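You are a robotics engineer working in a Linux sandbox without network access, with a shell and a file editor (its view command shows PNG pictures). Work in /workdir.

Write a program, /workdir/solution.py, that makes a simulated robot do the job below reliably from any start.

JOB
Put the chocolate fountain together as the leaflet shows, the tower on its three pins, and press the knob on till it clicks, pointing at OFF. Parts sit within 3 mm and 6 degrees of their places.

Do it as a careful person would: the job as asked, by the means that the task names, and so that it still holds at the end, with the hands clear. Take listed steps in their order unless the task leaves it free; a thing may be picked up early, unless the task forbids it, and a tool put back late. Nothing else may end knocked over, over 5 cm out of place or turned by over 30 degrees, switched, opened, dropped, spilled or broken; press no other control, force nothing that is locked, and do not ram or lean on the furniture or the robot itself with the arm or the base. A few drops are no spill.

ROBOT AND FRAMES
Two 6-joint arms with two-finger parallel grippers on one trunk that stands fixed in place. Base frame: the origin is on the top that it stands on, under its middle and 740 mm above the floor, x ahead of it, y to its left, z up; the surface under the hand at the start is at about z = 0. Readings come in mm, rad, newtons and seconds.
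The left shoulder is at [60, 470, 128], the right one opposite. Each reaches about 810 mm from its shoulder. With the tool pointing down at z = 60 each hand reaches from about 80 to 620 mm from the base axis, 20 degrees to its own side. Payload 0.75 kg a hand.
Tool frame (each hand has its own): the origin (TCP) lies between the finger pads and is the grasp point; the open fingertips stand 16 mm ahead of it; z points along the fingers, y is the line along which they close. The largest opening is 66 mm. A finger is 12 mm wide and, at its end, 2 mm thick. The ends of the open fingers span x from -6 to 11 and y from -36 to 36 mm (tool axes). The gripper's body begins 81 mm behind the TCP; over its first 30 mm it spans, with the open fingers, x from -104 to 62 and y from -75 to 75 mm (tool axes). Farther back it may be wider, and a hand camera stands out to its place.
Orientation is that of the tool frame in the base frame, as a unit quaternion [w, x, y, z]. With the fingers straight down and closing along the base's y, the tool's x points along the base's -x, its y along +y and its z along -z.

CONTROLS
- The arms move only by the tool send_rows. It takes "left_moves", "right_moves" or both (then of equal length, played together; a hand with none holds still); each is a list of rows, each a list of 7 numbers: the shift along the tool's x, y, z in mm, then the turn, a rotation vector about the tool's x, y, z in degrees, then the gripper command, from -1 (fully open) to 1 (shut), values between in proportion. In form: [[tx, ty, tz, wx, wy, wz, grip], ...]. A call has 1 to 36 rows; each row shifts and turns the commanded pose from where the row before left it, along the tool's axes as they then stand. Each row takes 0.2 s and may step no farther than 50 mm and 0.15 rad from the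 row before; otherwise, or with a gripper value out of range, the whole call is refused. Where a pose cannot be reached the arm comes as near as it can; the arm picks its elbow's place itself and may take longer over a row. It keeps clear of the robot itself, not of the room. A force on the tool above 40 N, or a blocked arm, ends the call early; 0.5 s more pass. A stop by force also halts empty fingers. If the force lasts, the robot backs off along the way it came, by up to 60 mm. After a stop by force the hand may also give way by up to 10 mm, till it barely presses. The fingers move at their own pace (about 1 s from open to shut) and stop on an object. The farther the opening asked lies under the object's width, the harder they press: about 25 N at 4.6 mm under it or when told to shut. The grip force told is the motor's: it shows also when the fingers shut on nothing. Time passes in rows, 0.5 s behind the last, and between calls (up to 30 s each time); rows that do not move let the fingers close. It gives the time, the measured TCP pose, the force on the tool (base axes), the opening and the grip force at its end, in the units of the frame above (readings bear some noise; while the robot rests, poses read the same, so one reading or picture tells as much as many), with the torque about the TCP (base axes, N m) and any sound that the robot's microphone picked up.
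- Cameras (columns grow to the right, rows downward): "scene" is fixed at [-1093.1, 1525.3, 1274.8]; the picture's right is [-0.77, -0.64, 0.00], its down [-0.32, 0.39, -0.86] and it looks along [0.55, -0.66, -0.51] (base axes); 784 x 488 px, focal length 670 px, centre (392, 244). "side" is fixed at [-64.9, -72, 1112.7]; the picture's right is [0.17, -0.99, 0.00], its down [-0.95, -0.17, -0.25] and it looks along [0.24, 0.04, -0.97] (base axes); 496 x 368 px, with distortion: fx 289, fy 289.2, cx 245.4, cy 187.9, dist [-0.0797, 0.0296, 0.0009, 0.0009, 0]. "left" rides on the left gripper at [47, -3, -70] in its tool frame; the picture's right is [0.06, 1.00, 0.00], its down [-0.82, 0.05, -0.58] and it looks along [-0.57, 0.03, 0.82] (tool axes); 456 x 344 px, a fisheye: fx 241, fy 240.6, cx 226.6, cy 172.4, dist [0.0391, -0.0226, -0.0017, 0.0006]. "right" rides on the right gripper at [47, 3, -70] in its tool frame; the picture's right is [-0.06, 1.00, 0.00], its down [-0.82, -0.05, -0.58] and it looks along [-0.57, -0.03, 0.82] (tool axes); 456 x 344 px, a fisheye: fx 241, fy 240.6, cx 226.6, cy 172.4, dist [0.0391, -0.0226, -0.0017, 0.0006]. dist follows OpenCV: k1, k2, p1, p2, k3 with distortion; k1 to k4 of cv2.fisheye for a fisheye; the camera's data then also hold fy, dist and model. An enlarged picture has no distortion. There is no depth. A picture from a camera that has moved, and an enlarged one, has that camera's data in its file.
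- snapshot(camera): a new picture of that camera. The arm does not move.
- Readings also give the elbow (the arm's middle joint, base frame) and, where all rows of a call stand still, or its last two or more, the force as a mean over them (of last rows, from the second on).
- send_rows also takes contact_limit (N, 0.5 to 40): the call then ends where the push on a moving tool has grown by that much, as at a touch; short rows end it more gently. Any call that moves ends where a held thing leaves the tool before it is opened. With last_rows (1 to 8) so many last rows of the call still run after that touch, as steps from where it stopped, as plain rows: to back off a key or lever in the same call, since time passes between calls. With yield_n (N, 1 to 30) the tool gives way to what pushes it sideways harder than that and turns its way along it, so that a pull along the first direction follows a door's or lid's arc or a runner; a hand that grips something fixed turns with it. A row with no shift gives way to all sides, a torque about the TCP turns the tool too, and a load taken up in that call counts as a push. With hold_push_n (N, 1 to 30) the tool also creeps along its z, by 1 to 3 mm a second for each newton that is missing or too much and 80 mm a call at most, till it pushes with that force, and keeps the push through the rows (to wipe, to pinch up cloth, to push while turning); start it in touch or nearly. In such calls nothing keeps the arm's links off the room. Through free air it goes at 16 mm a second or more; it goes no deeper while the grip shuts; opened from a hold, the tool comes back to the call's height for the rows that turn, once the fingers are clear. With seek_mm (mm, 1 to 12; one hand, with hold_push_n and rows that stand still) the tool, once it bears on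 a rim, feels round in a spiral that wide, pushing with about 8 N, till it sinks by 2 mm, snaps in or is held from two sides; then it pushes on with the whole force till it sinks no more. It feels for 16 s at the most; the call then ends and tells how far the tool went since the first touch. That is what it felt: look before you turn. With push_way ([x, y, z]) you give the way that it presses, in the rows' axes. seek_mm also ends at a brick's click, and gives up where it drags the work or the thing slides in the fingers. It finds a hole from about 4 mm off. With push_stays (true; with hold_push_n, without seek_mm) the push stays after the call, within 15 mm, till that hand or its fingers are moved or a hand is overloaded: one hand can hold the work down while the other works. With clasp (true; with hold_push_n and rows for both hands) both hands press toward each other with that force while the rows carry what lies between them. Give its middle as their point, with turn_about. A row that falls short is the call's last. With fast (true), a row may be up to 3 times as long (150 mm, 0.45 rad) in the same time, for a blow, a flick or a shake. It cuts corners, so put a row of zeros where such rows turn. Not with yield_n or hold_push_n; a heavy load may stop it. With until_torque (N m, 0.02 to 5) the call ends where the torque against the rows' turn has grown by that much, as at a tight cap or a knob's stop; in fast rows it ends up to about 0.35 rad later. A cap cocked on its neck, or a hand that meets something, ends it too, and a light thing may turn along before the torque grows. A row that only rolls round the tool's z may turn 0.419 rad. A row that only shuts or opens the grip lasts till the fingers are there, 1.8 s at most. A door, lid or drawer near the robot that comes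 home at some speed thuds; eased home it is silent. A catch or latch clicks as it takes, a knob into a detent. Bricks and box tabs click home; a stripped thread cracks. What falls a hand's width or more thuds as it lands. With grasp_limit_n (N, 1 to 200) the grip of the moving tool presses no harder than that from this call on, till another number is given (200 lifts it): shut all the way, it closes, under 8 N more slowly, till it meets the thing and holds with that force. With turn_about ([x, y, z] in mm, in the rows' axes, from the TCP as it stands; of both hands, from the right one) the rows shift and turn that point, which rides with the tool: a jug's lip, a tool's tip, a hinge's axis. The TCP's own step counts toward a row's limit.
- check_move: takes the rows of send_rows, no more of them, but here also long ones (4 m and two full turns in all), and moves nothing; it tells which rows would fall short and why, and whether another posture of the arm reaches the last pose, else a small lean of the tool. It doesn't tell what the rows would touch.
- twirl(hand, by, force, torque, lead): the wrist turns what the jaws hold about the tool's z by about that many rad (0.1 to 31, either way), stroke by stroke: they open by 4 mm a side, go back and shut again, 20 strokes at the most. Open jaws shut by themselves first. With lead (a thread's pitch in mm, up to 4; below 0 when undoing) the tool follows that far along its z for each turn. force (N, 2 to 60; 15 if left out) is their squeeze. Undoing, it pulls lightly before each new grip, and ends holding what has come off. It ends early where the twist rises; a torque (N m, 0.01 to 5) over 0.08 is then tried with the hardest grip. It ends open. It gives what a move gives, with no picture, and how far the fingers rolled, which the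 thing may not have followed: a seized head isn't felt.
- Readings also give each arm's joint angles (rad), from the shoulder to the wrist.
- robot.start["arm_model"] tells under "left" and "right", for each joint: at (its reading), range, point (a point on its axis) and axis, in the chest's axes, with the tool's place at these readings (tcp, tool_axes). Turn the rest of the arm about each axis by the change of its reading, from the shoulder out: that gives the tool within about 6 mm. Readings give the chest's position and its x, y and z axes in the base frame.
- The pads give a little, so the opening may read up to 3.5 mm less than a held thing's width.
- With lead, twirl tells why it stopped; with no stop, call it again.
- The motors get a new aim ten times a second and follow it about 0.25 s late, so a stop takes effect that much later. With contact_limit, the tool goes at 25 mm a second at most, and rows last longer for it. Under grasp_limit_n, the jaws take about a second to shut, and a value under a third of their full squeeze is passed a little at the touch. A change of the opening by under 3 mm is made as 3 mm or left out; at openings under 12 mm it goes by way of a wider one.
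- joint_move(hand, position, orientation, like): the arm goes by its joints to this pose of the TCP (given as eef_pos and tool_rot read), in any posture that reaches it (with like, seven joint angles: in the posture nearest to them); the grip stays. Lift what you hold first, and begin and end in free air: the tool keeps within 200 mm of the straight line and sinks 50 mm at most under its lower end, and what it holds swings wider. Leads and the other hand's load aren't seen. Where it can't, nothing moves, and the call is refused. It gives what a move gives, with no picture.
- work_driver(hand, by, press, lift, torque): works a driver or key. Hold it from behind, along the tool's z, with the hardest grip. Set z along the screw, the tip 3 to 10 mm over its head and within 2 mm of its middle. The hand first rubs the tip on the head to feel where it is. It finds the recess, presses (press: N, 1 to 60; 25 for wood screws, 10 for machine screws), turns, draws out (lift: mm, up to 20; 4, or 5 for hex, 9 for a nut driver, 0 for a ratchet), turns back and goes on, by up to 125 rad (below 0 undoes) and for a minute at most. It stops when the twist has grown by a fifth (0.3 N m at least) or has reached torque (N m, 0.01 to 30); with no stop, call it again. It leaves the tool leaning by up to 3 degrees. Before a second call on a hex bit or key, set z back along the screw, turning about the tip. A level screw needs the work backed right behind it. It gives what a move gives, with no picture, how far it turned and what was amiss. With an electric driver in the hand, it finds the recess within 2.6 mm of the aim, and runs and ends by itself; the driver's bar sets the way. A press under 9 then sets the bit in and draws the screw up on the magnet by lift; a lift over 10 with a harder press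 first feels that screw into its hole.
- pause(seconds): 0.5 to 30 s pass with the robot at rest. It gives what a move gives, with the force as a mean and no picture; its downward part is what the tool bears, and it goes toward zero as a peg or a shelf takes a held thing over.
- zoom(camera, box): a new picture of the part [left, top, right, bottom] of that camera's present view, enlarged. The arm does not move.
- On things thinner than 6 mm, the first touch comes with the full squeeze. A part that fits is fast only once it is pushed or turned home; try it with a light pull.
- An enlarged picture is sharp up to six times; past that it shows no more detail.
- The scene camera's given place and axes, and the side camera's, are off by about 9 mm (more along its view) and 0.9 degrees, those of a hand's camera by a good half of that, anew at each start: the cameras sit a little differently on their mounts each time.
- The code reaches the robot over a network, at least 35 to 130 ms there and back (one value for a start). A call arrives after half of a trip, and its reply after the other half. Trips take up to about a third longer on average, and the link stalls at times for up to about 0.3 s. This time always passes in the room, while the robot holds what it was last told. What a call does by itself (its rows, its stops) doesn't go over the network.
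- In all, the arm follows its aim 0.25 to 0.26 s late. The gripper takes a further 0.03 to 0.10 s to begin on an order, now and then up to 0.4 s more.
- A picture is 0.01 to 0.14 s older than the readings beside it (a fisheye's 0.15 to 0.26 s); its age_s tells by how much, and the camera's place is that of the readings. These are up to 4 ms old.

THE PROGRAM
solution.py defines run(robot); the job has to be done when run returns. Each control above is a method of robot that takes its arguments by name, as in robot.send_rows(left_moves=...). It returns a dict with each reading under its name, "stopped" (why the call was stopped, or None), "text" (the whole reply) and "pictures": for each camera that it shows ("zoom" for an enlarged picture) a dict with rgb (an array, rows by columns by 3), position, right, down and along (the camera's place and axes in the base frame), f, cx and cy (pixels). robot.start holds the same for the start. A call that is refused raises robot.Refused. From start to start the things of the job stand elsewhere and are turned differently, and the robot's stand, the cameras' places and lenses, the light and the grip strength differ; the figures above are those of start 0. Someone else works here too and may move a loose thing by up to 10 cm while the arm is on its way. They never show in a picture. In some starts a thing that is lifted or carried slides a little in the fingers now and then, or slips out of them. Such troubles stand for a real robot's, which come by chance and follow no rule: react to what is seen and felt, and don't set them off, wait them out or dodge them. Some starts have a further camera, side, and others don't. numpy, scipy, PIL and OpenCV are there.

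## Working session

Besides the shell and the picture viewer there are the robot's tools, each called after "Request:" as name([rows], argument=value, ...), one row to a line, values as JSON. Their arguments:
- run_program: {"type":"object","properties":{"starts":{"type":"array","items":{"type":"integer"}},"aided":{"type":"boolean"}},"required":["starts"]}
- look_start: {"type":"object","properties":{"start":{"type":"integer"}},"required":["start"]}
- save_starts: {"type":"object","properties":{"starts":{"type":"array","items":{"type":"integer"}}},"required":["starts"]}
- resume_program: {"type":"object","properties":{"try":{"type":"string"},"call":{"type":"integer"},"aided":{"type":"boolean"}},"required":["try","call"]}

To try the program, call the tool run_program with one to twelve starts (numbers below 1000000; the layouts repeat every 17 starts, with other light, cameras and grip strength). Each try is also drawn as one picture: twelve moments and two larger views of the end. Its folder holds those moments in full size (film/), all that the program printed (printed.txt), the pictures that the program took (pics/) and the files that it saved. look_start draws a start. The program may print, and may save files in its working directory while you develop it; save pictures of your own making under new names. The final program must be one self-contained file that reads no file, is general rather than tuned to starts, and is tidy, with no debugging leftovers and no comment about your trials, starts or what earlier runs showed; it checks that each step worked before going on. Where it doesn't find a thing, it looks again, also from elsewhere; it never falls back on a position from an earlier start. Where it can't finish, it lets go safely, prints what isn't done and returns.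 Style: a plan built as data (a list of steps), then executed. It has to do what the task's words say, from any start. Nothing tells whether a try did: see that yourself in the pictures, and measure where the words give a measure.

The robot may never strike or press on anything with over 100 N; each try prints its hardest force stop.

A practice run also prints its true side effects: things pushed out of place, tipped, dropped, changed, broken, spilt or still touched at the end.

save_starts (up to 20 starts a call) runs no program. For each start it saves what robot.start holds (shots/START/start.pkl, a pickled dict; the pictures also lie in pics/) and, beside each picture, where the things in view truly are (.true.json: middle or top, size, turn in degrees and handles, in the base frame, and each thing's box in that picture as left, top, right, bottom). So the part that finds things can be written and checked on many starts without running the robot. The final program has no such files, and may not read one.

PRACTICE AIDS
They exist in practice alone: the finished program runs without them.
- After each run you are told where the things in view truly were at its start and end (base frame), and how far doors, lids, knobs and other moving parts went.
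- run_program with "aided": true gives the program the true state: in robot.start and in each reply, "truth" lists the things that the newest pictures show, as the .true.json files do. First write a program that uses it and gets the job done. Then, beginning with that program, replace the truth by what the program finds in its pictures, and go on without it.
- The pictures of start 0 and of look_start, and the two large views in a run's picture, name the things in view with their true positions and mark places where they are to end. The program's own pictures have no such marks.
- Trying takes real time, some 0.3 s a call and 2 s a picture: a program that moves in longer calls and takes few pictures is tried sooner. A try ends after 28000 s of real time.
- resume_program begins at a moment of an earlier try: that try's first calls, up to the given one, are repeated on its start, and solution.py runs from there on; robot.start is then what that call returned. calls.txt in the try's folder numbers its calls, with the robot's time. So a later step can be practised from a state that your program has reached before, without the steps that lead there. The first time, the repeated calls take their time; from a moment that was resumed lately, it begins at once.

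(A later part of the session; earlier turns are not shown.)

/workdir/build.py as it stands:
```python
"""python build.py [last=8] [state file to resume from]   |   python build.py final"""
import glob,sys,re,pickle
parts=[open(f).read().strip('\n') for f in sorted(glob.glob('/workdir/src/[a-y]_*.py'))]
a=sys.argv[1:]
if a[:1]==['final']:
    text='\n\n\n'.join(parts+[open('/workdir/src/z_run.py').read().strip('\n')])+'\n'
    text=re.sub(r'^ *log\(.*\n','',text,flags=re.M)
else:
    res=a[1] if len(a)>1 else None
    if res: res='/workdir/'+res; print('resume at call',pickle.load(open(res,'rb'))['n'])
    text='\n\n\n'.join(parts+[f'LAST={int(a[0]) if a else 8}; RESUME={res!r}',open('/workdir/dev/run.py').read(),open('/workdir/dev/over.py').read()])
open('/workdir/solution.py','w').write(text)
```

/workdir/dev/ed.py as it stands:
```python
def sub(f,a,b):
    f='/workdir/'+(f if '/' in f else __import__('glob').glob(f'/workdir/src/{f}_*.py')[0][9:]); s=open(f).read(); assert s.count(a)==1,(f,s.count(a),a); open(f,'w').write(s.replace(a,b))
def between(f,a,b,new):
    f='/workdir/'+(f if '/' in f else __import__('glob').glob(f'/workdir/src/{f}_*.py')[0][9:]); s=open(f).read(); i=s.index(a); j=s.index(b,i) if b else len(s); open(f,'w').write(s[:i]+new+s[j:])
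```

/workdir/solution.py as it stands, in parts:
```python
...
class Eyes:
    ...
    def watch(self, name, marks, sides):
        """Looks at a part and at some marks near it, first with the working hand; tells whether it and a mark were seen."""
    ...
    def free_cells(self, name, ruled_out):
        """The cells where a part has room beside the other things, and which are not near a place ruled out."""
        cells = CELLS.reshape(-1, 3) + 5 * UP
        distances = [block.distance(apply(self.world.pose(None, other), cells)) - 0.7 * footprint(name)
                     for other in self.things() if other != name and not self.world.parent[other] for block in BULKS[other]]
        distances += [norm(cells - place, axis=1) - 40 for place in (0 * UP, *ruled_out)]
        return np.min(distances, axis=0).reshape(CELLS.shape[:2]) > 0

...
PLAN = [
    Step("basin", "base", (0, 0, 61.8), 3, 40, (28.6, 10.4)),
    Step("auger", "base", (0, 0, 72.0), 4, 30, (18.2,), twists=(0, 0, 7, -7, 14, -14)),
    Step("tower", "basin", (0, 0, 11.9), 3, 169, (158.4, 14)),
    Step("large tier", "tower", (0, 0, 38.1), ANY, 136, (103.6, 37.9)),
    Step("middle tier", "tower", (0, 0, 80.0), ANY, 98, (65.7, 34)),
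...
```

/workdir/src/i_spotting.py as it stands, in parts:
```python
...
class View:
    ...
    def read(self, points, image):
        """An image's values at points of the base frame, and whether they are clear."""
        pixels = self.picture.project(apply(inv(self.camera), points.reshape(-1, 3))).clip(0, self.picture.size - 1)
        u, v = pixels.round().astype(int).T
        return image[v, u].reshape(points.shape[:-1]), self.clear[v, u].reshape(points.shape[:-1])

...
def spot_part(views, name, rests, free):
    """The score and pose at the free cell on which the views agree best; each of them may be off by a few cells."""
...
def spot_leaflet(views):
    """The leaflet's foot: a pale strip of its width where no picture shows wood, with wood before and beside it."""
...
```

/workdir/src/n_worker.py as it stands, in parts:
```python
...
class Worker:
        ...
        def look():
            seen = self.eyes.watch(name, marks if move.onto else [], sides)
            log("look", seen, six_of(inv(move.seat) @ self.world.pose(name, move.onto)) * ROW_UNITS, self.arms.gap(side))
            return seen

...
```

```bash
cd /workdir && sed -n 1500,1790p solution.py
```

```text
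    "middle tier": [Hold(30.5, 45.0, 20, (35, 30, 40, 45, 50, -40, -50))],
    "small tier": [Hold(26.5, 39.0, 22, (25, 15, 35, 45, 50, -30, -45))],
    "crown": [Hold(25.0, 58.0, 8, (20, 10, 30, 40, 50, -30))],
    "knob": [Hold(11.5, 28.6, 12, (25, 35, -15, 20, -25, -10, 45, -5))],
}
MIDDLE_HOLDS = {"auger": [Hold(95.0, 21.0, 22, ())], "tower": [Hold(81.0, 42.6, 20, ())]}   # where they do not swing
LYING_HOLDS = {name: [hold._replace(tilts=(50, 60, 45, 70, 80, 90, -50, -60, -70, -80), room=11.0)
                      for hold in MIDDLE_HOLDS.get(name, []) + holds[:1]] for name, holds in HOLDS.items()}
CRAMPED_HOLDS = {"knob": [Hold(11.5, 28.6, 5, (57, 55), 180, 4.0)]}     # from the side, under the basin's rim

Grasp = namedtuple("Grasp", "side pose width opening room dislike")     # the pose is the tool's, in the part's frame
Move = namedtuple("Move", "cost grasp onto seat")                       # onto None is the table


def grasps(name, holds):
    """The basin is held across two of its pins, every other part across its axis."""
    for k, hold in enumerate(holds):
        if name == "basin":
            lines = [(polar(-PIN_CIRCLE / 2, pin), pin + flip) for pin in THIRDS for flip in (0, np.pi)]
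        else:
            lines = [(0 * UP, azimuth) for azimuth in around(hold.sides)]
        for (i, tilt), (middle, azimuth) in product(enumerate(hold.tilts), lines):
            axes = pointing(azimuth, rad(tilt))
            pose = frame(middle + hold.height * UP - axes @ PAD, axes)
            if min((block.distance(apply(pose, HAND_BALLS[:, :3])) - HAND_BALLS[:, 3]).min() for block in BULKS[name]) > 4:
                opening = min(FULLY_OPEN, hold.width + hold.margin)
                yield from (Grasp(side, pose, hold.width, opening, hold.room, 0.25 * i + 0.5 * k) for side in SIDES)


def behind(tool, distance=55.0):
    return shifted(tool, -distance * tool[:3, 2])


def hover(tool):
    """The pose from which the open hand comes to a part on the table."""
    return shifted(behind(tool), 25 * UP)


class Chooser:
    """Plans a part's next move: to its seat if one grasp will do, else to a spot on the table where it is taken anew.

    Tool poses that have been tried before are liked less.
    """

    def __init__(self, world, step, held, tried=()):
        self.world, self.step, self.tried, self.known = world, step, tried, {}
        self.rooms = {side: Room(world, side, without=[step.part], other_postures=[HOME]) for side in SIDES}
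        self.grasps = list(grasps(step.part, (LYING_HOLDS[step.part] if world.lies(step.part) else []) + HOLDS[step.part]))
        self.seats = seats(step) + [upright(step.seat, rad(yaw)) for yaw in (-1.5, 1.5, -3, 3) if held and step.clicks]
        self.goals = [world.pose(step.onto) @ seat for seat in self.seats]
        if step.part in CRAMPED_HOLDS and np.isinf(self.rates(self.goals[:1], step.height, behind)).all():
            self.grasps += [grasp for grasp in grasps(step.part, CRAMPED_HOLDS[step.part])
                            if self.rate(grasp, self.goals[0] @ grasp.pose, step.height, behind) < np.inf]
        if held:
            self.grasps.append(held._replace(pose=inv(world.local[step.part])))
            self.taking = np.append(np.full(len(self.grasps) - 1, np.inf), 0)
        else:
            rise, away = (step.height, behind) if world.parent[step.part] else (LIFT, hover)
            self.taking = self.rates([world.pose(step.part)], rise, away)[0]

    def rate(self, grasp, tool, rise, away):
        """The awkwardness of the postures at a grasp, away from it and up by a rise; infinite if they don't work."""
        key = (grasp.side, grasp.room, rise, *tool[:3].round(2).ravel().tolist())
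            postures, cost = [], 0.0
            for each in (tool, away(tool), shifted(tool, rise / 2 * UP), shifted(tool, rise * UP)):
                if cost < np.inf:
                    postures.append(self.world.joints_for(grasp.side, each))
                    cost = max(cost, strain(postures[-1]))
            if cost < np.inf:
                spare = self.rooms[grasp.side].working_room(postures, grasp.opening) - grasp.room
                cost += 3 * np.exp(-spare / 6) if spare > 0 else np.inf
                cost += sum(np.exp(-norm(six_of(inv(each) @ tool) * ROW_UNITS) / 15) for each in self.tried)
            self.known[key] = cost + grasp.dislike / 2

    def rates(self, poses, rise, away, among=None):
        """A table of ratings, by the part's pose and the grasp."""
        return np.array([[self.rate(grasp, pose @ grasp.pose, rise, away) if among is None or among[k] else np.inf
                          for k, grasp in enumerate(self.grasps)] for pose in poses])

    def best(self, costs, onto, places):
        place, grasp = np.unravel_index(costs.argmin(), costs.shape)
        return Move(costs.min(), self.grasps[grasp], onto, places[place])

    def sides(self, usable):
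        return {self.grasps[k].side for k in np.flatnonzero(usable)}

    def spots(self, sides):
        """Free spots on the table, first those that these hands reach with ease."""
        points = np.mgrid[120:560:35, -330:500:35, 0:1].reshape(3, -1).T.astype(float)
        room = self.rooms["left"]
        free = np.min([room.free(points + height * UP, room.obstacles + room.feet) for height in (10, 40, 80, 130)], axis=0)
        free -= footprint(self.step.part)
        start = self.world.pose(self.step.part)[:3, 3]

        def effort(side, point):
            outward = heading(point - self.world.local[side + " shoulder"][:3, 3])
            return min(strain(self.world.joints_for(side, frame(point + 30 * UP, pointing(outward, rad(tilt))))) + tilt / 40
                       for tilt in (0, 20, 40))

        costs = [sum(min((effort(side, point) for side in group), default=0) for group in sides) + 4 * np.exp(-each / 50)
                 + 0.003 * norm(point - start) if each > 30 else np.inf for point, each in zip(points, free)]
        chosen = []
        for k in np.argsort(costs):
            if costs[k] < np.inf and all(norm(points[k] - other) > 60 for other in chosen):
                chosen.append(points[k])
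                yield points[k]

    def set_aside(self):
        """The move that stands the part on the table; if the hand cannot come so low, it is let go a little above."""
        usable = np.isfinite(self.taking)
        for gap, spot in product((0, 5, 10, 20, 30), islice(self.spots([self.sides(usable)]), 8)):
            stands = [upright(spot + gap * UP, yaw) for yaw in around(ANY)]
            move = self.best(self.taking + self.rates(stands, LIFT, hover, usable), None, stands)
            if move.cost < np.inf:
                return move
        raise Trouble(f"no hand can move the {self.step.part}")

    def choose(self, by_table=False):
        step, start = self.step, self.world.pose(self.step.part)
        askew = np.array([[40 * abs(wrap(yaw_of(seat), 2 * np.pi / step.turns))] for seat in self.seats])
        turning = np.array([[0.05 * abs(wrap(yaw_of(inv(start) @ goal)))] for goal in self.goals])
        setting = self.rates(self.goals, step.height, behind) + askew
        best = self.best(self.taking + setting + turning + (np.inf if by_table else 0), step.onto, self.seats)
        setting = setting.min(0)
        ends = [np.isfinite(self.taking), np.isfinite(setting)]
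        floor = self.taking.min() + setting.min() + RELAY_COST * (4 if step.part == "auger" else 1)
        for spot in islice(self.spots([self.sides(end) for end in ends]), 6):
            if best.cost < floor + 3 or floor == np.inf:
                break
            stands = [upright(spot, yaw) for yaw in around(ANY)]
            standing = self.rates(stands, LIFT, hover, ends[0] | ends[1])
            onward = (standing + setting).min(1, keepdims=True) + floor - self.taking.min() - setting.min()
            best = min(best, self.best(self.taking + standing + onward, None, stands), key=lambda move: move.cost)
        if best.cost < np.inf:
            return best
        if self.world.parent[step.part] in SIDES or self.world.lies(step.part):
            return self.set_aside()
        raise Trouble(f"no hand can bring the {step.part} to its place")


# ----------------------------------------------------------------------------------------------
# Doing the job
# ----------------------------------------------------------------------------------------------

SURVEY = {"right": [(260, -90), (400, -130), (260, -320), (100, -200)],
          "left": [(380, 150), (480, 330), (280, 420), (150, 220)]}
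FAR_PLACES = {"right": [(520, -250), (400, -500), (100, -520), (-50, -200)],
              "left": [(600, 200), (600, 520), (350, 620), (20, 200)]}
SURVEY_ORDER = ["basin", "tower", "base", "leaflet", "large tier", "middle tier", "small tier", "crown", "auger", "knob"]
# The slants in degrees and the distances from which things are looked at, the best liked first.
VIEWS = {"auger": ((55, 45, 65), (240, 280)), "tower": ((35, 45, 25), (260, 300)), "base": ((35, 45, 25), (300, 340)),
         "flat": ((25, 35, 15, 45), (230, 270)), "seated": ((60, 50, 70, 40), (240, 280, 330, 390)),
         "fountain": ((60, 50, 70, 40), (330, 380, 430)), "table": ((20, 10, 30, 40, 50), (430, 380, 480))}
IN_HAND = spread_of([0.8, 0.8, 0.8], [1.0, 1.0, 1.5])
LET_GO = spread_of(1.5, [1.5, 1.5, 4])
SEATED = spread_of([0.7, 0.7, 0.3], [0.4, 0.4, 60])
ROUNDS = 12


class Worker:
    def __init__(self, robot):
        self.robot, self.world = robot, World()
        self.arms = Arms(robot, self.world)
        self.eyes = Eyes(robot, self.world, self.arms)
        self.unsure = {"base", *FOLD}       # the parts that need a close look before they are used
        self.grasp = None                   # that of the hand which is at a part or holds it
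        self.tries_with_grasp = 0

    # Going and looking

    def room(self, side, **options):
        return Room(self.world, side, self.arms.gap(side), **options)

    def go(self, side, joints, pace=35):
        self.arms.regain_aim(side)
        if np.abs(joints - self.world.joints[side]).max() > 0.03:
            self.arms.swing(side, self.room(side).route(joints), pace)

    def free_hands(self, point):
        """The empty hands, the nearer to a point first."""
        free = [side for side in SIDES if side not in (self.world.parent.get(name) for name in HOLDS)]
        return sorted(free, key=lambda side: norm(self.world.pose(side + " shoulder")[:2, 3] - point[:2]))

    def go_to_look(self, side, viewpoints):
        """Brings an empty hand to the first of some viewpoints that it can get to; tells whether there was one."""
        for joints in islice(viewpoints, 3):
            with suppress(Trouble):
                self.go(side, joints)
                return True
        return False

    def look_down(self, side, point):
        """A picture of the table around a point, in a list that is empty if there is no place to take it from."""
        self.go(OTHER[side], HOME if self.world.surveyed else self.world.joints[OTHER[side]])
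        viewpoints = self.room(side).viewpoints(np.array([*point[:2], 0.0]), *VIEWS["table"], 260)
        return [self.eyes.shoot(side)] if self.go_to_look(side, viewpoints) else []

    def survey(self):
        shots = []
        for side in SIDES:
            self.arms.regain_aim(side)
        for side, points in SURVEY.items():
            own = [shot for point in points for shot in self.look_down(side, point)]
            self.eyes.find_fingers(self.eyes.shoot(side))
            self.go(side, HOME)
            shots += own
        missing = [name for name in SURVEY_ORDER if not self.eyes.spot(shots, name)]
        for name in missing:
            self.search(name, earlier_shots=shots)
            self.unsure.add(name)
        self.world.surveyed = True

    def examine(self, name):
        """Takes close looks at a part where it is thought to be; tells whether it is there."""
        middle, radius = bounds(name)
        target = apply(self.world.pose(name), middle)
        kind, bearing, looks = "seated" if self.world.parent[name] else name if name in VIEWS else "flat", None, 0
        if self.world.lies(name):
            kind, bearing = "flat", heading(np.cross(self.world.pose(name)[:3, 2], UP))
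        for side in self.free_hands(target) * 2:
            if looks < 2:
                self.go(OTHER[side], HOME)
                if self.go_to_look(side, self.room(side).viewpoints(target, *VIEWS[kind], radius + 25, bearing)):
                    bearing, looks = heading(target - self.world.pose(side + " camera")[:3, 3]), looks + 1
                    if self.eyes.recognise(name, side):
                        self.unsure.discard(name)
                        return True
        return False

    def search(self, name, first_places=(), earlier_shots=()):
        """Looks all over the table for a thing, and closely wherever it seems to be, at ever fainter signs."""
        places = [(side, place) for place in first_places for side in self.free_hands(place)]
        places += [(side, point) for points in (FAR_PLACES, SURVEY) for side in self.free_hands(UP) for point in points[side]]
        may_lie = self.world.surveyed and name not in ("base", "basin")
        for _ in range(2):
            shots, ruled_out = list(earlier_shots), {standing: [], lying: []} if may_lie else {standing: []}
            for side, point in places:
                shots += self.look_down(side, point)
                for rests in ruled_out:
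                    used = shots if rests is standing else shots[-2:]
                    if used and self.eyes.spot(used, name, rests, GOOD_SCORE * 0.98 ** len(used), ruled_out[rests]):
                        ruled_out[rests].append(self.place_of(name))
                        if not self.world.surveyed or self.examine(name):
                            return
        raise LookupError(f"the {name} is not to be found")

    def place_of(self, name):
        """The point of the table under the middle of a thing's axis."""
        return apply(self.world.pose(name), bounds(name)[0] * UP) * [1, 1, 0]

    def find(self, name):
        if name in self.unsure and not self.examine(name):
            self.search(name, [self.place_of(name)])

    def forget(self, name):
        """Has a part looked at anew, its turn included."""
        self.unsure.add(name)
        self.eyes.keyed.discard(name)

    def off_seat(self, step):
        """A part's shift (mm), lean and turn (degrees) from the nearest of its seats."""
        pose = inv(frame(step.seat)) @ self.world.pose(step.part, step.onto)
        turn = 0 if step.turns == ANY else abs(wrap(yaw_of(pose), 2 * np.pi / step.turns))
        return pose[:3, 3], np.degrees(lean_of(pose)), np.degrees(turn)

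    def seated(self, step):
        shift, lean, turn = self.off_seat(step)
        if step.clicks:
            return self.arms.clicked and self.world.parent[step.part] == step.onto and turn < 4.5
        return self.world.parent[step.part] == step.onto and norm(shift) < 2.8 and lean < 4 and turn < 5.5

    # Taking a part

    def sight(self, name, side):
        if not self.eyes.measure(name, side, self.eyes.portrait(side, name)):
            self.unsure.add(name)
            raise Trouble(f"the {name} is not where it was")

    def grip(self, name, grasp):
        side = grasp.side

        def tool():
            return self.world.pose(name) @ grasp.pose

        away = behind if self.world.parent[name] else hover
        self.go(OTHER[side], HOME)
        self.go(side, self.world.joints_for(side, away(tool())))
        self.arms.open_to(side, grasp.opening)
        self.sight(name, side)
```

```bash
cd /workdir && sed -n 1790,2040p solution.py; cat /tmp/t43.txt
```

```text
        self.sight(name, side)
        self.grasp, self.tries_with_grasp = grasp, 0
        self.arms.glide(side, tool() + 0.35 * (away(tool()) - tool()))
        self.sight(name, side)
        self.arms.glide(side, tool(), 4)
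        self.arms.trim(side, tool(), PAD, 0.7, 3)
        self.sight(name, side)
        self.arms.trim(side, tool(), PAD, 1.2, 2)
        self.arms.set_grip(side, SHUT)
        if not -4.5 < self.arms.gap(side) - grasp.width < 2:
            raise Trouble(f"the fingers missed the {name}")
        self.world.hang(name, side)
        self.world.loosen(name, IN_HAND)

    def lift(self, step):
        """Raises the held part till it is free of the fountain or well over the table."""
        side, shift = self.grasp.side, self.off_seat(step)[0]
        if not self.fast(step):
            lowest = part_balls(step.part, self.world.pose(step.part))[:, 2].min()
            rise = step.height - shift[2] if norm(shift[:2]) < 30 else min(LIFT, LIFT + 15 - lowest)
            self.arms.glide(side, shifted(self.world.pose(side), max(rise, 0) * UP), 5)
        self.eyes.track(step.part, side, self.eyes.portrait(side, step.part))

    def fast(self, step):
        """Whether the part has clicked home; from then on it can only be turned."""
        return step.clicks and self.arms.clicked

    # Setting it down

    def set_down(self, step, move):
        name, side, other = step.part, move.grasp.side, OTHER[move.grasp.side]
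        height, gates = (step.height, step.gates) if move.onto else (LIFT, ())
        marks = [move.onto] + [each.part for each in PLAN[:PLAN.index(step)] if each.onto == move.onto == "tower"][-1:]
        sides = [side]

        def tool_at(height, twist=0.0):
            return self.world.pose(move.onto) @ move.seat @ upright(height * UP, twist) @ inv(self.world.local[name])

        def over_seat():
            return (inv(move.seat) @ self.world.pose(name, move.onto))[2, 3]

        def look():
            seen = self.eyes.watch(name, marks if move.onto else [], sides)
            return seen

        def pass_gate(gate, twist):
            if not 0 < over_seat() - gate < 15:
                self.arms.glide(side, tool_at(gate + 5, twist))
                look()
            self.arms.trim(side, tool_at(gate + 3, twist), self.world.local[name][:3, 3], 0.5, 5)
            for depth in (4, 7):
                if over_seat() > gate - 3:
                    self.arms.glide(side, tool_at(gate - depth, twist), 2, 0)
            look()
            if over_seat() > gate - 2.5:
                self.arms.seek(side, 6, 3)
                look()
                self.arms.regain_aim(side)
            if over_seat() > gate - 2.5:
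                return False
            self.world.turn(name, spun(-twist))
            return True

        def first():
            return behind(tool_at(0)) if step.clicks and move.onto else tool_at(height)

        postures = self.check_hold(name, first(), tool_at(0))
        if norm(self.arms.miss(side, first(), PAD)) > 20:
            self.go(other, HOME)
            self.go(side, postures[0], 25)
        if move.onto and self.post_watcher(other, step, postures):
            sides.append(other)
        seen = look()
        self.check_hold(name, tool_at(0), *(tool_at(gate + 5) for gate in gates))
        self.tries_with_grasp += 1
        if move.onto and not seen:
            self.unsure.add(move.onto)
            raise Trouble(f"the {name} and the {move.onto} are not seen together")
        for gate in gates:
            if over_seat() > gate - 2.5 and not any(pass_gate(gate, twist) for twist in rad(step.twists)):
                raise Trouble(f"the {name} does not go down")
        for depth in (0.5, 3):
            if over_seat() > 1:
                self.arms.glide(side, tool_at(-depth), 4, 0)
        look()
        if step.clicks and move.onto:
            self.press(side)
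        elif move.onto and over_seat() > 2:
            self.arms.push(side, 5)
            look()
            if over_seat() > 2.5:
                raise Trouble(f"the {name} does not go home")
        self.let_go(name, move.onto)
        if not look():
            self.unsure.add(name)

    def check_hold(self, name, *tools):
        """The postures for some poses of the working hand, which a part that has slid may put out of its reach."""
        grasp = self.grasp
        postures = [self.world.joints_for(grasp.side, tool) for tool in tools]
        spare = self.room(grasp.side, other_postures=[HOME]).working_room(postures, grasp.opening) - grasp.room
        if spare < -6 or min(leeway(joints).min() for joints in postures) < -OVERREACH:
            raise Trouble(f"the {name} has slid too far in the fingers")
        return postures

    def post_watcher(self, side, step, working_postures):
        """Brings the free hand's camera to where it sees the seat from the side."""
        target = apply(self.world.pose(step.onto), np.add(step.seat, (step.gates[-1] + 10) * UP))
        bearing = heading(links(working_postures[-1])[2][:3, 2])
        room = self.room(side, other_postures=working_postures)
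        return self.go_to_look(side, room.viewpoints(target, *VIEWS["seated"], 100, bearing))

    def press(self, side):
        for force in (17, 21, 25, 29):
            if not self.arms.clicked:
                self.arms.push(side, force)
        if not self.arms.clicked:
            raise Trouble("the knob does not click")

    def turn_home(self, step):
        """Turns the gripped knob about its shaft till it points at OFF."""
        name, side = step.part, self.grasp.side
        for _ in range(3):
            self.eyes.watch(name, [step.onto], [side])
            pose, error = self.world.pose(name), yaw_of(self.world.pose(name, step.onto))
            if abs(error) > rad(1):
                self.arms.glide(side, pose @ spun(-error) @ inv(self.world.local[name]), 4, 0)
        self.let_go(name, step.onto)
        self.unsure.add(name)

    def let_go(self, name, onto):
        side = self.grasp.side
        self.arms.regain_aim(side)
        self.world.hang(name, onto)
        self.world.loosen(name, LET_GO)
        self.leave(behind if onto else hover)

    def leave(self, away):
        side = self.grasp.side
        self.arms.open_to(side, self.grasp.opening)
        self.grasp = None
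        self.arms.glide(side, away(self.world.pose(side)))

    # Steps, and trouble on the way

    def back_off(self, step):
        """Brings the working hand clear after trouble. A part that it still holds stays in it."""
        if self.grasp is None:
            return
        name, side = step.part, self.grasp.side
        self.arms.take(self.robot.pause(seconds=1))
        self.arms.regain_aim(side)
        if self.world.parent[name] != side:
            self.unsure.add(name)
            self.leave(hover)
        elif self.arms.gap(side) > self.grasp.width / 2:
            self.lift(step)
        else:
            shift = self.off_seat(step)[0]
            onto, place = (step.onto, step.seat) if norm(shift[:2]) < 15 else (None, self.place_of(name))
            self.world.put(name, onto, upright(place), spread_of([8, 8, 4], [4, 4, 0.1]))
            self.forget(name)
            self.leave(hover)

    def advance(self, step, tried):
        """One move of a part toward its seat; tells whether it was there already."""
        name = step.part
        self.find(step.onto)
        self.find(name)
        if self.seated(step):
            self.world.learn(name, step.onto, upright(step.seat, yaw_of(self.world.local[name])), inv(SEATED))
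            return True
        stuck = bool(self.grasp) and self.tries_with_grasp > 1
        anew = stuck or name in FOLD and name not in self.eyes.keyed
        move = Chooser(self.world, step, self.grasp, tried).choose(by_table=anew)
        tried += [pose @ move.grasp.pose for pose in (self.world.pose(name), self.world.pose(move.onto) @ move.seat)]
        if self.grasp is None:
            self.grip(name, move.grasp)
            self.lift(step)
        if self.fast(step):
            self.turn_home(step)
        else:
            self.set_down(step, move)
        if anew and not move.onto:
            self.forget(name)
        return False

    def carry_out(self, step):
        troubled, tried = False, []
        for _ in range(ROUNDS):
            try:
                if troubled:
                    self.back_off(step)
                    troubled = False
                if self.advance(step, tried):
                    return
            except (Trouble, self.robot.Refused) as trouble:
                print(f"{step.part}: {trouble}")
                troubled = True
        raise Trouble(f"the {step.part} does not come to its place")

    def inspect(self):
        """A last look at the whole fountain; tells the steps that have come undone."""
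        for step in PLAN:
            self.world.loosen(step.part, spread_of(1, 1))
        target = apply(self.world.pose("base"), (-30, 0, 130))
        for side in self.free_hands(target):
            if self.go_to_look(side, self.room(side).viewpoints(target, *VIEWS["fountain"], 170, 0.0)):
                picture = self.eyes.close_up(side, target, 150)
                for name in ("base", *(step.part for step in PLAN)):
                    self.eyes.measure(name, side, picture)
                break
        return [step for step in PLAN if not self.seated(step)]

    def retire(self, to_do):
        """Lets go of what is still held, on the table or else where it comes to bear, and brings both hands clear."""
        for step in to_do[:1] * 2:
            with suppress(Trouble, self.robot.Refused):
                self.back_off(step)
                if self.grasp:
                    self.set_down(step, Chooser(self.world, step, self.grasp).set_aside())
        if self.grasp:
            with suppress(Trouble, self.robot.Refused):
                for _ in range(4):
                    self.arms.seek(self.grasp.side, 3, 1)
                self.let_go(to_do[0].part, None)
        for side in SIDES * 2:
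            with suppress(Trouble, self.robot.Refused):
                self.go(side, HOME)


def run(robot):
    worker = Worker(robot)
    to_do = list(PLAN)
    try:
        worker.survey()
        while to_do:
            worker.carry_out(to_do[0])
            to_do.pop(0)
        to_do = worker.inspect()
    except Exception as error:
        print(f"Giving up: {error}")
    worker.retire(to_do)
    print("Not in place: " + ", ".join(step.part for step in to_do) if to_do else "The fountain is put together.")
0 0 5 
```

```bash
cd /workdir && awk 'length>130 {print FILENAME": "FNR": "$0}' src/*.py; grep -n "log(" src/*.py; head -20 src/a_geometry.py; head -12 old/final_033.py; cat /tmp/t43.txt
```

```text
src/g_motion.py: 92:         log("follow", side, data=dict(side=side, path=path, ways=ways[-1], read=self.world.joints[side], aim=solve_joints(inv(self.shoulder[side]) @ self.aim[side]), lead=self.extra_lead[side].copy(), held=[n for n, p in self.world.parent.items() if p == side and n in BULKS]))
src/j_eyes.py: 85:         log("measure", name, side, good, round(fit.match, 2), fit.count, round(fit.surprise(), 1), six_of(inv(fit.guess) @ fit.pose) * ROW_UNITS, fit=fit)
src/j_eyes.py: 97:         log("SLID" if slid.match >= calm.match + 0.04 or calm.surprise() >= 6 else ". calm", name, calm.match, slid.match, calm.surprise(), six_of(inv(slid.guess) @ slid.pose) * ROW_UNITS)
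src/j_eyes.py: 160:         log("roll" if loyalty else "turn", name, side, np.array([option[0] for option in options]), best.count, merit, np.degrees(yaw_of(inv(pose) @ best.pose)), fit=best if best.count else None)
src/j_eyes.py: 208:         score, pose = spot_leaflet(views) if name == "leaflet" else spot_part(views, name, rests, self.free_cells(name, ruled_out))
src/n_worker.py: 332:         log("move", name, move.grasp.side, move.cost, move.onto, move.seat[:3, 3], (self.world.pose(name) @ move.grasp.pose)[:3, 2])
src/g_motion.py:92:        log("follow", side, data=dict(side=side, path=path, ways=ways[-1], read=self.world.joints[side], aim=solve_joints(inv(self.shoulder[side]) @ self.aim[side]), lead=self.extra_lead[side].copy(), held=[n for n, p in self.world.parent.items() if p == side and n in BULKS]))
src/i_spotting.py:46:    logs = np.log(cv2.GaussianBlur(rgb.astype(np.float32), (0, 0), 1.0) + 8)
src/j_eyes.py:85:        log("measure", name, side, good, round(fit.match, 2), fit.count, round(fit.surprise(), 1), six_of(inv(fit.guess) @ fit.pose) * ROW_UNITS, fit=fit)
src/j_eyes.py:97:        log("SLID" if slid.match >= calm.match + 0.04 or calm.surprise() >= 6 else ". calm", name, calm.match, slid.match, calm.surprise(), six_of(inv(slid.guess) @ slid.pose) * ROW_UNITS)
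src/j_eyes.py:112:        log("SWINGS", name, np.argmax([option[0] for option in options]), np.array([option[0] for option in options]))
src/j_eyes.py:160:        log("roll" if loyalty else "turn", name, side, np.array([option[0] for option in options]), best.count, merit, np.degrees(yaw_of(inv(pose) @ best.pose)), fit=best if best.count else None)
src/j_eyes.py:175:        log("fingers", shot.side, round(fit.match, 2), six_of(inv(guess) @ fit.pose) * ROW_UNITS)
src/j_eyes.py:209:        log("spot", name, rests.__name__, score, pose[:3, 3], pose[:3, 2])
src/n_worker.py:68:        log("missing", missing)
src/n_worker.py:159:        log("gap", name, self.arms.gap(side), grasp.width)
src/n_worker.py:194:            log("look", seen, six_of(inv(move.seat) @ self.world.pose(name, move.onto)) * ROW_UNITS, self.arms.gap(side))
src/n_worker.py:202:            log("at gate", six_of(inv(move.seat) @ self.world.pose(name, move.onto)) * ROW_UNITS)
src/n_worker.py:254:        log("hold", name, spare, min(leeway(joints).min() for joints in postures))
src/n_worker.py:279:            log("turning", np.degrees(error))
src/n_worker.py:313:            log("LOST", name, self.world.pose(name)[:3, 3], self.arms.gap(side))
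src/n_worker.py:332:        log("move", name, move.grasp.side, move.cost, move.onto, move.seat[:3, 3], (self.world.pose(name) @ move.grasp.pose)[:3, 2])
src/n_worker.py:355:                log("TROUBLE", trouble)
src/n_worker.py:370:        log("inspect", [np.hstack(self.off_seat(step)).round(1).tolist() for step in PLAN])
from collections import namedtuple
from contextlib import suppress
from itertools import islice, product

import cv2
import numpy as np
from scipy.linalg import block_diag
from scipy.sparse.csgraph import dijkstra
from scipy.spatial import ConvexHull
from scipy.spatial.distance import cdist
from scipy.spatial.transform import Rotation

# ----------------------------------------------------------------------------------------------
# Poses: 4 x 4 matrices, millimetres and radians
# ----------------------------------------------------------------------------------------------

UP = np.array([0.0, 0.0, 1.0])
norm = np.linalg.norm
inv = np.linalg.inv
rad = np.radians
from collections import namedtuple
from contextlib import suppress
from itertools import islice, product

import cv2
import numpy as np
from scipy.linalg import block_diag
from scipy.sparse.csgraph import dijkstra
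from scipy.spatial import ConvexHull
from scipy.spatial.distance import cdist
from scipy.spatial.transform import Rotation

0 0 5 
1 1 8 kn>
```

```bash
cd /workdir/dev && python - <<'E'
from ed import *
sub('j', '''        score, pose = spot_leaflet(views) if name == "leaflet" else spot_part(views, name, rests, self.free_cells(name, ruled_out))
''', '''        free = self.free_cells(name, ruled_out)
        score, pose = spot_leaflet(views) if name == "leaflet" else spot_part(views, name, rests, free)
''')
import re
s=open('/workdir/src/n_worker.py').read()
i=s.index('        def look():'); j=s.index('        def pass_gate')
print(s[i:j])
s=s[:i]+'''        def look():
            return self.eyes.watch(name, marks if move.onto else [], sides)

'''+s[j:]
open('/workdir/src/n_worker.py','w').write(s)
s=open('/workdir/src/a_geometry.py').read()
s='''"""Puts the chocolate fountain together.

The hand cameras survey the table, and each part's edges are fitted to close pictures. The steps of PLAN are then
carried out one after another: a part is taken, watched on its way down, and checked on its seat before the next.
"""

'''+s
open('/workdir/src/a_geometry.py','w').write(s)
E
grep -n "def footprint" -A3 ../src/i_spotting.py; cd .. && python build.py final && head -8 solution.py && awk 'length>130' solution.py | wc -l; sleep 120; cat /tmp/t43.txt
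```

```text
        def look():
            seen = self.eyes.watch(name, marks if move.onto else [], sides)
            log("look", seen, six_of(inv(move.seat) @ self.world.pose(name, move.onto)) * ROW_UNITS, self.arms.gap(side))
            return seen


154:def footprint(name):
155-    return norm(BULKS[name][0].corners[:, :2], axis=1).max()
"""Puts the chocolate fountain together.

The hand cameras survey the table, and each part's edges are fitted to close pictures. The steps of PLAN are then
carried out one after another: a part is taken, watched on its way down, and checked on its seat before the next.
"""

from collections import namedtuple
from contextlib import suppress
0
0 0 5 
1 1 8 kn>
2 2 7 cr> kn>
3 3 7 kn>
4 4 8 sm> cr>
5 5 5 
6 6 4 
7 7 6 sm> cr>
8 8 4 
9 9 6 cr>
10 10 7 kn>
11 11 5 
12 12 5 cr>
13 13 5 cr>
14 14 5 cr>
15 15 7 cr> kn>
16 16 5 cr>
```

Request:
run_program(starts=[621,622,623,624,625,626,627,628,629,630,631,632])

```text
start 621: the program ran to its end; ended at 729 s after 392 calls; force stops 0; side effects: none; picture: runs/048_start621/film.png
truly, at the start (base frame, mm): fountain basin middle [277.0, 436.0, 17.0], turned -90.0 degrees; fountain auger middle [479.0, 297.0, 92.0], turned -91.0 degrees; fountain tower middle [617.0, 357.0, 83.0], turned -11.0 degrees; large fountain tier middle [160.0, -4.0, 19.0], turned 15.0 degrees; middle fountain tier middle [459.0, 0.0, 17.0], turned 11.0 degrees; small fountain tier middle [321.0, -219.0, 15.0], turned 133.0 degrees; fountain crown middle [494.0, -153.0, 14.0], turned 164.0 degrees; fountain knob middle [176.0, 237.0, 9.0], turned 101.0 degrees; fountain base middle [373.0, 150.0, 45.0], turned -90.0 degrees; auger stand middle [479.0, 297.0, 13.0], turned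 -91.0 degrees; leaflet middle [673.0, -138.0, 133.0], turned -93.0 degrees
truly, at the end (base frame, mm): fountain basin middle [410.0, 150.0, 79.0], turned -90.0 degrees; fountain auger middle [410.0, 150.0, 152.0], turned -90.0 degrees; fountain tower middle [409.0, 150.0, 157.0], turned -91.0 degrees; large fountain tier middle [409.0, 150.0, 131.0], turned 74.0 degrees; middle fountain tier middle [409.0, 150.0, 171.0], turned -41.0 degrees; small fountain tier middle [409.0, 150.0, 207.0], turned 132.0 degrees; fountain crown middle [410.0, 150.0, 242.0], turned -165.0 degrees; fountain knob middle [298.0, 150.0, 39.0], turned -90.0 degrees
The fountain is put together.

start 622: the program ran to its end; ended at 739 s after 374 calls; force stops 0; side effects: none; picture: runs/048_start622/film.png
truly, at the start (base frame, mm): fountain basin middle [253.0, 362.0, 17.0], turned -90.0 degrees; fountain auger middle [427.0, 292.0, 92.0], turned -80.0 degrees; fountain tower middle [426.0, 461.0, 83.0], turned -135.0 degrees; large fountain tier middle [173.0, -22.0, 19.0], turned 25.0 degrees; middle fountain tier middle [478.0, 127.0, 17.0], turned -11.0 degrees; small fountain tier middle [152.0, -226.0, 15.0], turned -14.0 degrees; fountain crown middle [286.0, -219.0, 14.0], turned 146.0 degrees; fountain knob middle [124.0, 320.0, 9.0], turned 69.0 degrees; auger stand middle [427.0, 292.0, 13.0], turned -80.0 degrees; fountain base middle [273.0, 150.0, 45.0], turned -90.0 degrees; leaflet middle [572.0, -200.0, 133.0], turned -87.0 degrees
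truly, at the end (base frame, mm): fountain basin middle [310.0, 151.0, 79.0], turned -90.0 degrees; fountain auger middle [310.0, 150.0, 152.0], turned -90.0 degrees; fountain tower middle [310.0, 150.0, 157.0], turned 150.0 degrees; large fountain tier middle [310.0, 150.0, 131.0], turned 45.0 degrees; middle fountain tier middle [310.0, 150.0, 171.0], turned 20.0 degrees; small fountain tier middle [311.0, 150.0, 207.0], turned -76.0 degrees; fountain crown middle [310.0, 150.0, 242.0], turned 96.0 degrees; fountain knob middle [198.0, 150.0, 39.0], turned -89.0 degrees
small tier: the small tier is not where it was
The fountain is put together.

start 623: the program ran to its end; ended at 694 s after 369 calls; force stops 0; side effects: none; picture: runs/048_start623/film.png
truly, at the start (base frame, mm): fountain basin middle [353.0, 436.0, 17.0], turned 93.0 degrees; fountain auger middle [575.0, 174.0, 92.0], turned -65.0 degrees; fountain tower middle [531.0, 444.0, 83.0], turned 22.0 degrees; large fountain tier middle [298.0, -44.0, 19.0], turned -84.0 degrees; middle fountain tier middle [440.0, -4.0, 17.0], turned -169.0 degrees; small fountain tier middle [267.0, -209.0, 15.0], turned -152.0 degrees; fountain crown middle [472.0, -125.0, 14.0], turned -167.0 degrees; fountain knob middle [213.0, 264.0, 9.0], turned -136.0 degrees; fountain base middle [373.0, 150.0, 45.0], turned -90.0 degrees; auger stand middle [575.0, 174.0, 13.0], turned -65.0 degrees; leaflet middle [632.0, -205.0, 133.0], turned -87.0 degrees
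truly, at the end (base frame, mm): fountain basin middle [410.0, 150.0, 79.0], turned 31.0 degrees; fountain auger middle [410.0, 150.0, 152.0], turned -89.0 degrees; fountain tower middle [410.0, 149.0, 157.0], turned 30.0 degrees; large fountain tier middle [409.0, 149.0, 131.0], turned -55.0 degrees; middle fountain tier middle [411.0, 149.0, 171.0], turned 120.0 degrees; small fountain tier middle [410.0, 150.0, 207.0], turned -111.0 degrees; fountain crown middle [410.0, 149.0, 242.0], turned -167.0 degrees; fountain knob middle [298.0, 150.0, 39.0], turned -90.0 degrees
The fountain is put together.

start 624: the program ran to its end; ended at 781 s after 405 calls; force stops 0; side effects: none; picture: runs/048_start624/film.png
truly, at the start (base frame, mm): fountain basin middle [342.0, 450.0, 17.0], turned -80.0 degrees; fountain auger middle [579.0, 237.0, 92.0], turned -79.0 degrees; fountain tower middle [612.0, 362.0, 83.0], turned 176.0 degrees; large fountain tier middle [239.0, -43.0, 19.0], turned -104.0 degrees; middle fountain tier middle [434.0, -86.0, 17.0], turned -75.0 degrees; small fountain tier middle [229.0, -203.0, 15.0], turned -80.0 degrees; fountain crown middle [346.0, -213.0, 14.0], turned 162.0 degrees; fountain knob middle [174.0, 216.0, 9.0], turned -64.0 degrees; fountain base middle [373.0, 150.0, 45.0], turned -90.0 degrees; auger stand middle [579.0, 237.0, 13.0], turned -79.0 degrees; leaflet middle [651.0, -145.0, 133.0], turned -89.0 degrees
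truly, at the end (base frame, mm): fountain basin middle [410.0, 150.0, 79.0], turned -90.0 degrees; fountain auger middle [410.0, 150.0, 152.0], turned -90.0 degrees; fountain tower middle [410.0, 150.0, 157.0], turned 151.0 degrees; large fountain tier middle [409.0, 150.0, 131.0], turned -53.0 degrees; middle fountain tier middle [410.0, 150.0, 171.0], turned -74.0 degrees; small fountain tier middle [410.0, 150.0, 207.0], turned -39.0 degrees; fountain crown middle [410.0, 150.0, 242.0], turned 172.0 degrees; fountain knob middle [298.0, 150.0, 39.0], turned -90.0 degrees
basin: the left arm stopped short: stopped in row 10 (left hand): the held thing left the tool; the commanded pose is now the measured one
knob: the knob has slid too far in the fingers
The fountain is put together.

start 625: the program ran to its end; ended at 693 s after 371 calls; force stops 0; side effects: none; picture: runs/048_start625/film.png
truly, at the start (base frame, mm): fountain basin middle [322.0, 412.0, 17.0], turned 57.0 degrees; fountain auger middle [503.0, 306.0, 92.0], turned -82.0 degrees; fountain tower middle [508.0, 455.0, 83.0], turned 17.0 degrees; large fountain tier middle [183.0, -22.0, 19.0], turned 12.0 degrees; middle fountain tier middle [571.0, 171.0, 17.0], turned -72.0 degrees; small fountain tier middle [304.0, -206.0, 15.0], turned 24.0 degrees; fountain crown middle [449.0, -160.0, 14.0], turned -20.0 degrees; fountain knob middle [251.0, 256.0, 9.0], turned -21.0 degrees; auger stand middle [503.0, 306.0, 13.0], turned -82.0 degrees; fountain base middle [373.0, 150.0, 45.0], turned -90.0 degrees; leaflet middle [645.0, -181.0, 133.0], turned -79.0 degrees
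truly, at the end (base frame, mm): fountain basin middle [410.0, 150.0, 79.0], turned 30.0 degrees; fountain auger middle [410.0, 150.0, 152.0], turned -90.0 degrees; fountain tower middle [410.0, 150.0, 157.0], turned 31.0 degrees; large fountain tier middle [410.0, 150.0, 131.0], turned 82.0 degrees; middle fountain tier middle [410.0, 150.0, 171.0], turned -52.0 degrees; small fountain tier middle [410.0, 149.0, 207.0], turned 34.0 degrees; fountain crown middle [410.0, 150.0, 242.0], turned -20.0 degrees; fountain knob middle [298.0, 150.0, 39.0], turned -91.0 degrees
The fountain is put together.

start 626: the program ran to its end; ended at 462 s after 194 calls; force stops 0; side effects: none; picture: runs/048_start626/film.png
truly, at the start (base frame, mm): fountain basin middle [361.0, 516.0, 17.0], turned -109.0 degrees; fountain auger middle [547.0, 203.0, 92.0], turned -72.0 degrees; fountain tower middle [379.0, 312.0, 83.0], turned -9.0 degrees; large fountain tier middle [130.0, 76.0, 19.0], turned -92.0 degrees; middle fountain tier middle [470.0, -84.0, 17.0], turned 83.0 degrees; small fountain tier middle [191.0, -173.0, 15.0], turned 48.0 degrees; fountain crown middle [474.0, -211.0, 14.0], turned 14.0 degrees; fountain knob middle [231.0, 180.0, 9.0], turned -179.0 degrees; fountain base middle [373.0, 150.0, 45.0], turned -90.0 degrees; auger stand middle [547.0, 203.0, 13.0], turned -72.0 degrees; leaflet middle [665.0, -156.0, 133.0], turned -91.0 degrees
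truly, at the end (base frame, mm): fountain basin middle [411.0, 149.0, 79.0], turned 150.0 degrees; fountain auger middle [331.0, 470.0, 80.0], turned -50.0 degrees; fountain tower middle [379.0, 312.0, 83.0], turned -9.0 degrees; large fountain tier middle [130.0, 76.0, 19.0], turned -92.0 degrees; middle fountain tier middle [470.0, -84.0, 17.0], turned 83.0 degrees; small fountain tier middle [191.0, -173.0, 15.0], turned 48.0 degrees; fountain crown middle [474.0, -211.0, 14.0], turned 14.0 degrees; fountain knob middle [231.0, 180.0, 9.0], turned -179.0 degrees
basin: the basin is not where it was
auger: the auger and the base are not seen together
Giving up: the base is not to be found
Not in place: auger, tower, large tier, middle tier, small tier, crown, knob

start 627: the program ran to its end; ended at 878 s after 455 calls; force stops 0; side effects: none; picture: runs/048_start627/film.png
truly, at the start (base frame, mm): fountain basin middle [305.0, 457.0, 17.0], turned 81.0 degrees; fountain auger middle [550.0, 201.0, 92.0], turned -66.0 degrees; fountain tower middle [604.0, 335.0, 83.0], turned -130.0 degrees; large fountain tier middle [360.0, -8.0, 19.0], turned -98.0 degrees; middle fountain tier middle [210.0, -14.0, 17.0], turned 176.0 degrees; small fountain tier middle [345.0, -183.0, 15.0], turned -71.0 degrees; fountain crown middle [133.0, -137.0, 14.0], turned -124.0 degrees; fountain knob middle [488.0, -12.0, 9.0], turned 145.0 degrees; fountain base middle [373.0, 150.0, 45.0], turned -90.0 degrees; auger stand middle [550.0, 201.0, 13.0], turned -66.0 degrees; leaflet middle [682.0, -178.0, 133.0], turned -90.0 degrees
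truly, at the end (base frame, mm): fountain basin middle [411.0, 151.0, 79.0], turned 30.0 degrees; fountain auger middle [410.0, 150.0, 152.0], turned -90.0 degrees; fountain tower middle [411.0, 151.0, 157.0], turned 150.0 degrees; large fountain tier middle [411.0, 151.0, 131.0], turned -118.0 degrees; middle fountain tier middle [411.0, 151.0, 171.0], turned -113.0 degrees; small fountain tier middle [411.0, 151.0, 207.0], turned -40.0 degrees; fountain crown middle [411.0, 152.0, 242.0], turned -31.0 degrees; fountain knob middle [298.0, 150.0, 39.0], turned -90.0 degrees
The fountain is put together.

start 628: the program ran to its end; ended at 811 s after 415 calls; force stops 0; side effects: none; picture: runs/048_start628/film.png
truly, at the start (base frame, mm): fountain basin middle [321.0, 444.0, 17.0], turned 50.0 degrees; fountain auger middle [506.0, 282.0, 92.0], turned -96.0 degrees; fountain tower middle [657.0, 294.0, 83.0], turned -160.0 degrees; large fountain tier middle [286.0, -42.0, 19.0], turned -120.0 degrees; middle fountain tier middle [468.0, -10.0, 17.0], turned -69.0 degrees; small fountain tier middle [276.0, -209.0, 15.0], turned 34.0 degrees; fountain crown middle [431.0, -144.0, 14.0], turned -134.0 degrees; fountain knob middle [117.0, 192.0, 9.0], turned -132.0 degrees; auger stand middle [506.0, 282.0, 13.0], turned -96.0 degrees; fountain base middle [373.0, 150.0, 45.0], turned -90.0 degrees; leaflet middle [664.0, -132.0, 133.0], turned -85.0 degrees
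truly, at the end (base frame, mm): fountain basin middle [411.0, 151.0, 79.0], turned 30.0 degrees; fountain auger middle [410.0, 150.0, 152.0], turned -90.0 degrees; fountain tower middle [410.0, 151.0, 157.0], turned 150.0 degrees; large fountain tier middle [410.0, 151.0, 131.0], turned -99.0 degrees; middle fountain tier middle [410.0, 151.0, 171.0], turned -178.0 degrees; small fountain tier middle [410.0, 151.0, 207.0], turned 65.0 degrees; fountain crown middle [410.0, 151.0, 242.0], turned -124.0 degrees; fountain knob middle [298.0, 150.0, 39.0], turned -90.0 degrees
middle tier: the left arm stopped short: stopped in row 13 (left hand): the held thing left the tool; the commanded pose is now the measured one
The fountain is put together.

start 629: the program ran to its end; ended at 735 s after 394 calls; force stops 0; side effects: none; picture: runs/048_start629/film.png
truly, at the start (base frame, mm): fountain basin middle [373.0, 396.0, 17.0], turned -70.0 degrees; fountain auger middle [445.0, 225.0, 92.0], turned -90.0 degrees; fountain tower middle [553.0, 165.0, 83.0], turned 122.0 degrees; large fountain tier middle [159.0, -112.0, 19.0], turned -93.0 degrees; middle fountain tier middle [405.0, -104.0, 17.0], turned -99.0 degrees; small fountain tier middle [326.0, -229.0, 15.0], turned 85.0 degrees; fountain crown middle [73.0, -240.0, 14.0], turned -112.0 degrees; fountain knob middle [188.0, 212.0, 9.0], turned -153.0 degrees; fountain base middle [323.0, 100.0, 45.0], turned -90.0 degrees; leaflet middle [606.0, -175.0, 133.0], turned -86.0 degrees; auger stand middle [445.0, 225.0, 13.0], turned -90.0 degrees
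truly, at the end (base frame, mm): fountain basin middle [360.0, 100.0, 79.0], turned -90.0 degrees; fountain auger middle [360.0, 100.0, 152.0], turned -90.0 degrees; fountain tower middle [360.0, 99.0, 157.0], turned 150.0 degrees; large fountain tier middle [360.0, 99.0, 131.0], turned -43.0 degrees; middle fountain tier middle [360.0, 99.0, 171.0], turned -129.0 degrees; small fountain tier middle [359.0, 99.0, 207.0], turned 30.0 degrees; fountain crown middle [359.0, 99.0, 242.0], turned 156.0 degrees; fountain knob middle [248.0, 100.0, 39.0], turned -90.0 degrees
middle tier: the left arm stopped short: stopped in row 8 (left hand): the held thing left the tool; the commanded pose is now the measured one
The fountain is put together.

start 630: the program ran to its end; ended at 853 s after 435 calls; force stops 0; side effects: none; picture: runs/048_start630/film.png
truly, at the start (base frame, mm): fountain basin middle [305.0, 447.0, 17.0], turned 149.0 degrees; fountain auger middle [395.0, 275.0, 92.0], turned -90.0 degrees; fountain tower middle [531.0, 248.0, 83.0], turned -102.0 degrees; large fountain tier middle [174.0, -37.0, 19.0], turned 173.0 degrees; middle fountain tier middle [327.0, -35.0, 17.0], turned -108.0 degrees; small fountain tier middle [96.0, -179.0, 15.0], turned -150.0 degrees; fountain crown middle [381.0, -180.0, 14.0], turned 70.0 degrees; fountain knob middle [66.0, 162.0, 9.0], turned -27.0 degrees; fountain base middle [273.0, 150.0, 45.0], turned -90.0 degrees; leaflet middle [558.0, -95.0, 133.0], turned -92.0 degrees; auger stand middle [395.0, 275.0, 13.0], turned -90.0 degrees
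truly, at the end (base frame, mm): fountain basin middle [310.0, 151.0, 79.0], turned 150.0 degrees; fountain auger middle [310.0, 150.0, 152.0], turned -91.0 degrees; fountain tower middle [311.0, 151.0, 157.0], turned -90.0 degrees; large fountain tier middle [311.0, 151.0, 131.0], turned -166.0 degrees; middle fountain tier middle [311.0, 151.0, 171.0], turned -168.0 degrees; small fountain tier middle [311.0, 151.0, 207.0], turned -91.0 degrees; fountain crown middle [311.0, 151.0, 242.0], turned 45.0 degrees; fountain knob middle [198.0, 150.0, 39.0], turned -90.0 degrees
basin: the basin is not where it was
small tier: the right arm stopped short: stopped in row 11 (right hand): the held thing left the tool; the commanded pose is now the measured one
The fountain is put together.

start 631: the program ran to its end; ended at 850 s after 443 calls; force stops 0; side effects: none; picture: runs/048_start631/film.png
truly, at the start (base frame, mm): fountain basin middle [280.0, 441.0, 17.0], turned 172.0 degrees; fountain auger middle [553.0, 274.0, 92.0], turned -115.0 degrees; fountain tower middle [459.0, 413.0, 83.0], turned 47.0 degrees; large fountain tier middle [313.0, -31.0, 19.0], turned -77.0 degrees; middle fountain tier middle [569.0, 140.0, 17.0], turned 106.0 degrees; small fountain tier middle [460.0, -11.0, 15.0], turned 57.0 degrees; fountain crown middle [452.0, -204.0, 14.0], turned 49.0 degrees; fountain knob middle [186.0, 228.0, 9.0], turned -91.0 degrees; fountain base middle [373.0, 150.0, 45.0], turned -90.0 degrees; leaflet middle [658.0, -216.0, 133.0], turned -86.0 degrees; auger stand middle [553.0, 274.0, 13.0], turned -115.0 degrees
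truly, at the end (base frame, mm): fountain basin middle [410.0, 150.0, 79.0], turned 150.0 degrees; fountain auger middle [410.0, 150.0, 152.0], turned -90.0 degrees; fountain tower middle [410.0, 151.0, 157.0], turned 31.0 degrees; large fountain tier middle [410.0, 151.0, 131.0], turned -45.0 degrees; middle fountain tier middle [409.0, 151.0, 171.0], turned 146.0 degrees; small fountain tier middle [410.0, 151.0, 207.0], turned 103.0 degrees; fountain crown middle [410.0, 150.0, 242.0], turned 80.0 degrees; fountain knob middle [298.0, 150.0, 39.0], turned -90.0 degrees
small tier: the left arm stopped short: stopped in row 12 (left hand): the held thing left the tool; the commanded pose is now the measured one
small tier: the left arm cannot reach along its line
The fountain is put together.

start 632: the program ran to its end; ended at 943 s after 463 calls; force stops 0; side effects: none; picture: runs/048_start632/film.png
truly, at the start (base frame, mm): fountain basin middle [191.0, 312.0, 17.0], turned 172.0 degrees; fountain auger middle [356.0, 250.0, 92.0], turned -70.0 degrees; fountain tower middle [448.0, 374.0, 83.0], turned 73.0 degrees; large fountain tier middle [144.0, -57.0, 19.0], turned 173.0 degrees; middle fountain tier middle [289.0, -104.0, 17.0], turned -77.0 degrees; small fountain tier middle [-6.0, -144.0, 15.0], turned 162.0 degrees; fountain crown middle [116.0, -331.0, 14.0], turned 98.0 degrees; fountain knob middle [47.0, 212.0, 9.0], turned 50.0 degrees; fountain base middle [223.0, 100.0, 45.0], turned -90.0 degrees; auger stand middle [356.0, 250.0, 13.0], turned -70.0 degrees; leaflet middle [514.0, -267.0, 133.0], turned -87.0 degrees
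truly, at the end (base frame, mm): fountain basin middle [261.0, 99.0, 79.0], turned 150.0 degrees; fountain auger middle [260.0, 100.0, 152.0], turned -90.0 degrees; fountain tower middle [261.0, 99.0, 157.0], turned 30.0 degrees; large fountain tier middle [261.0, 99.0, 131.0], turned 128.0 degrees; middle fountain tier middle [261.0, 99.0, 171.0], turned -107.0 degrees; small fountain tier middle [261.0, 99.0, 207.0], turned 102.0 degrees; fountain crown middle [261.0, 99.0, 242.0], turned -15.0 degrees; fountain knob middle [148.0, 100.0, 39.0], turned -91.0 degrees; leaflet middle [514.0, -267.0, 133.0], turned -87.0 degrees
knob: the knob has slid too far in the fingers
knob: the knob has slid too far in the fingers
The fountain is put together.
```

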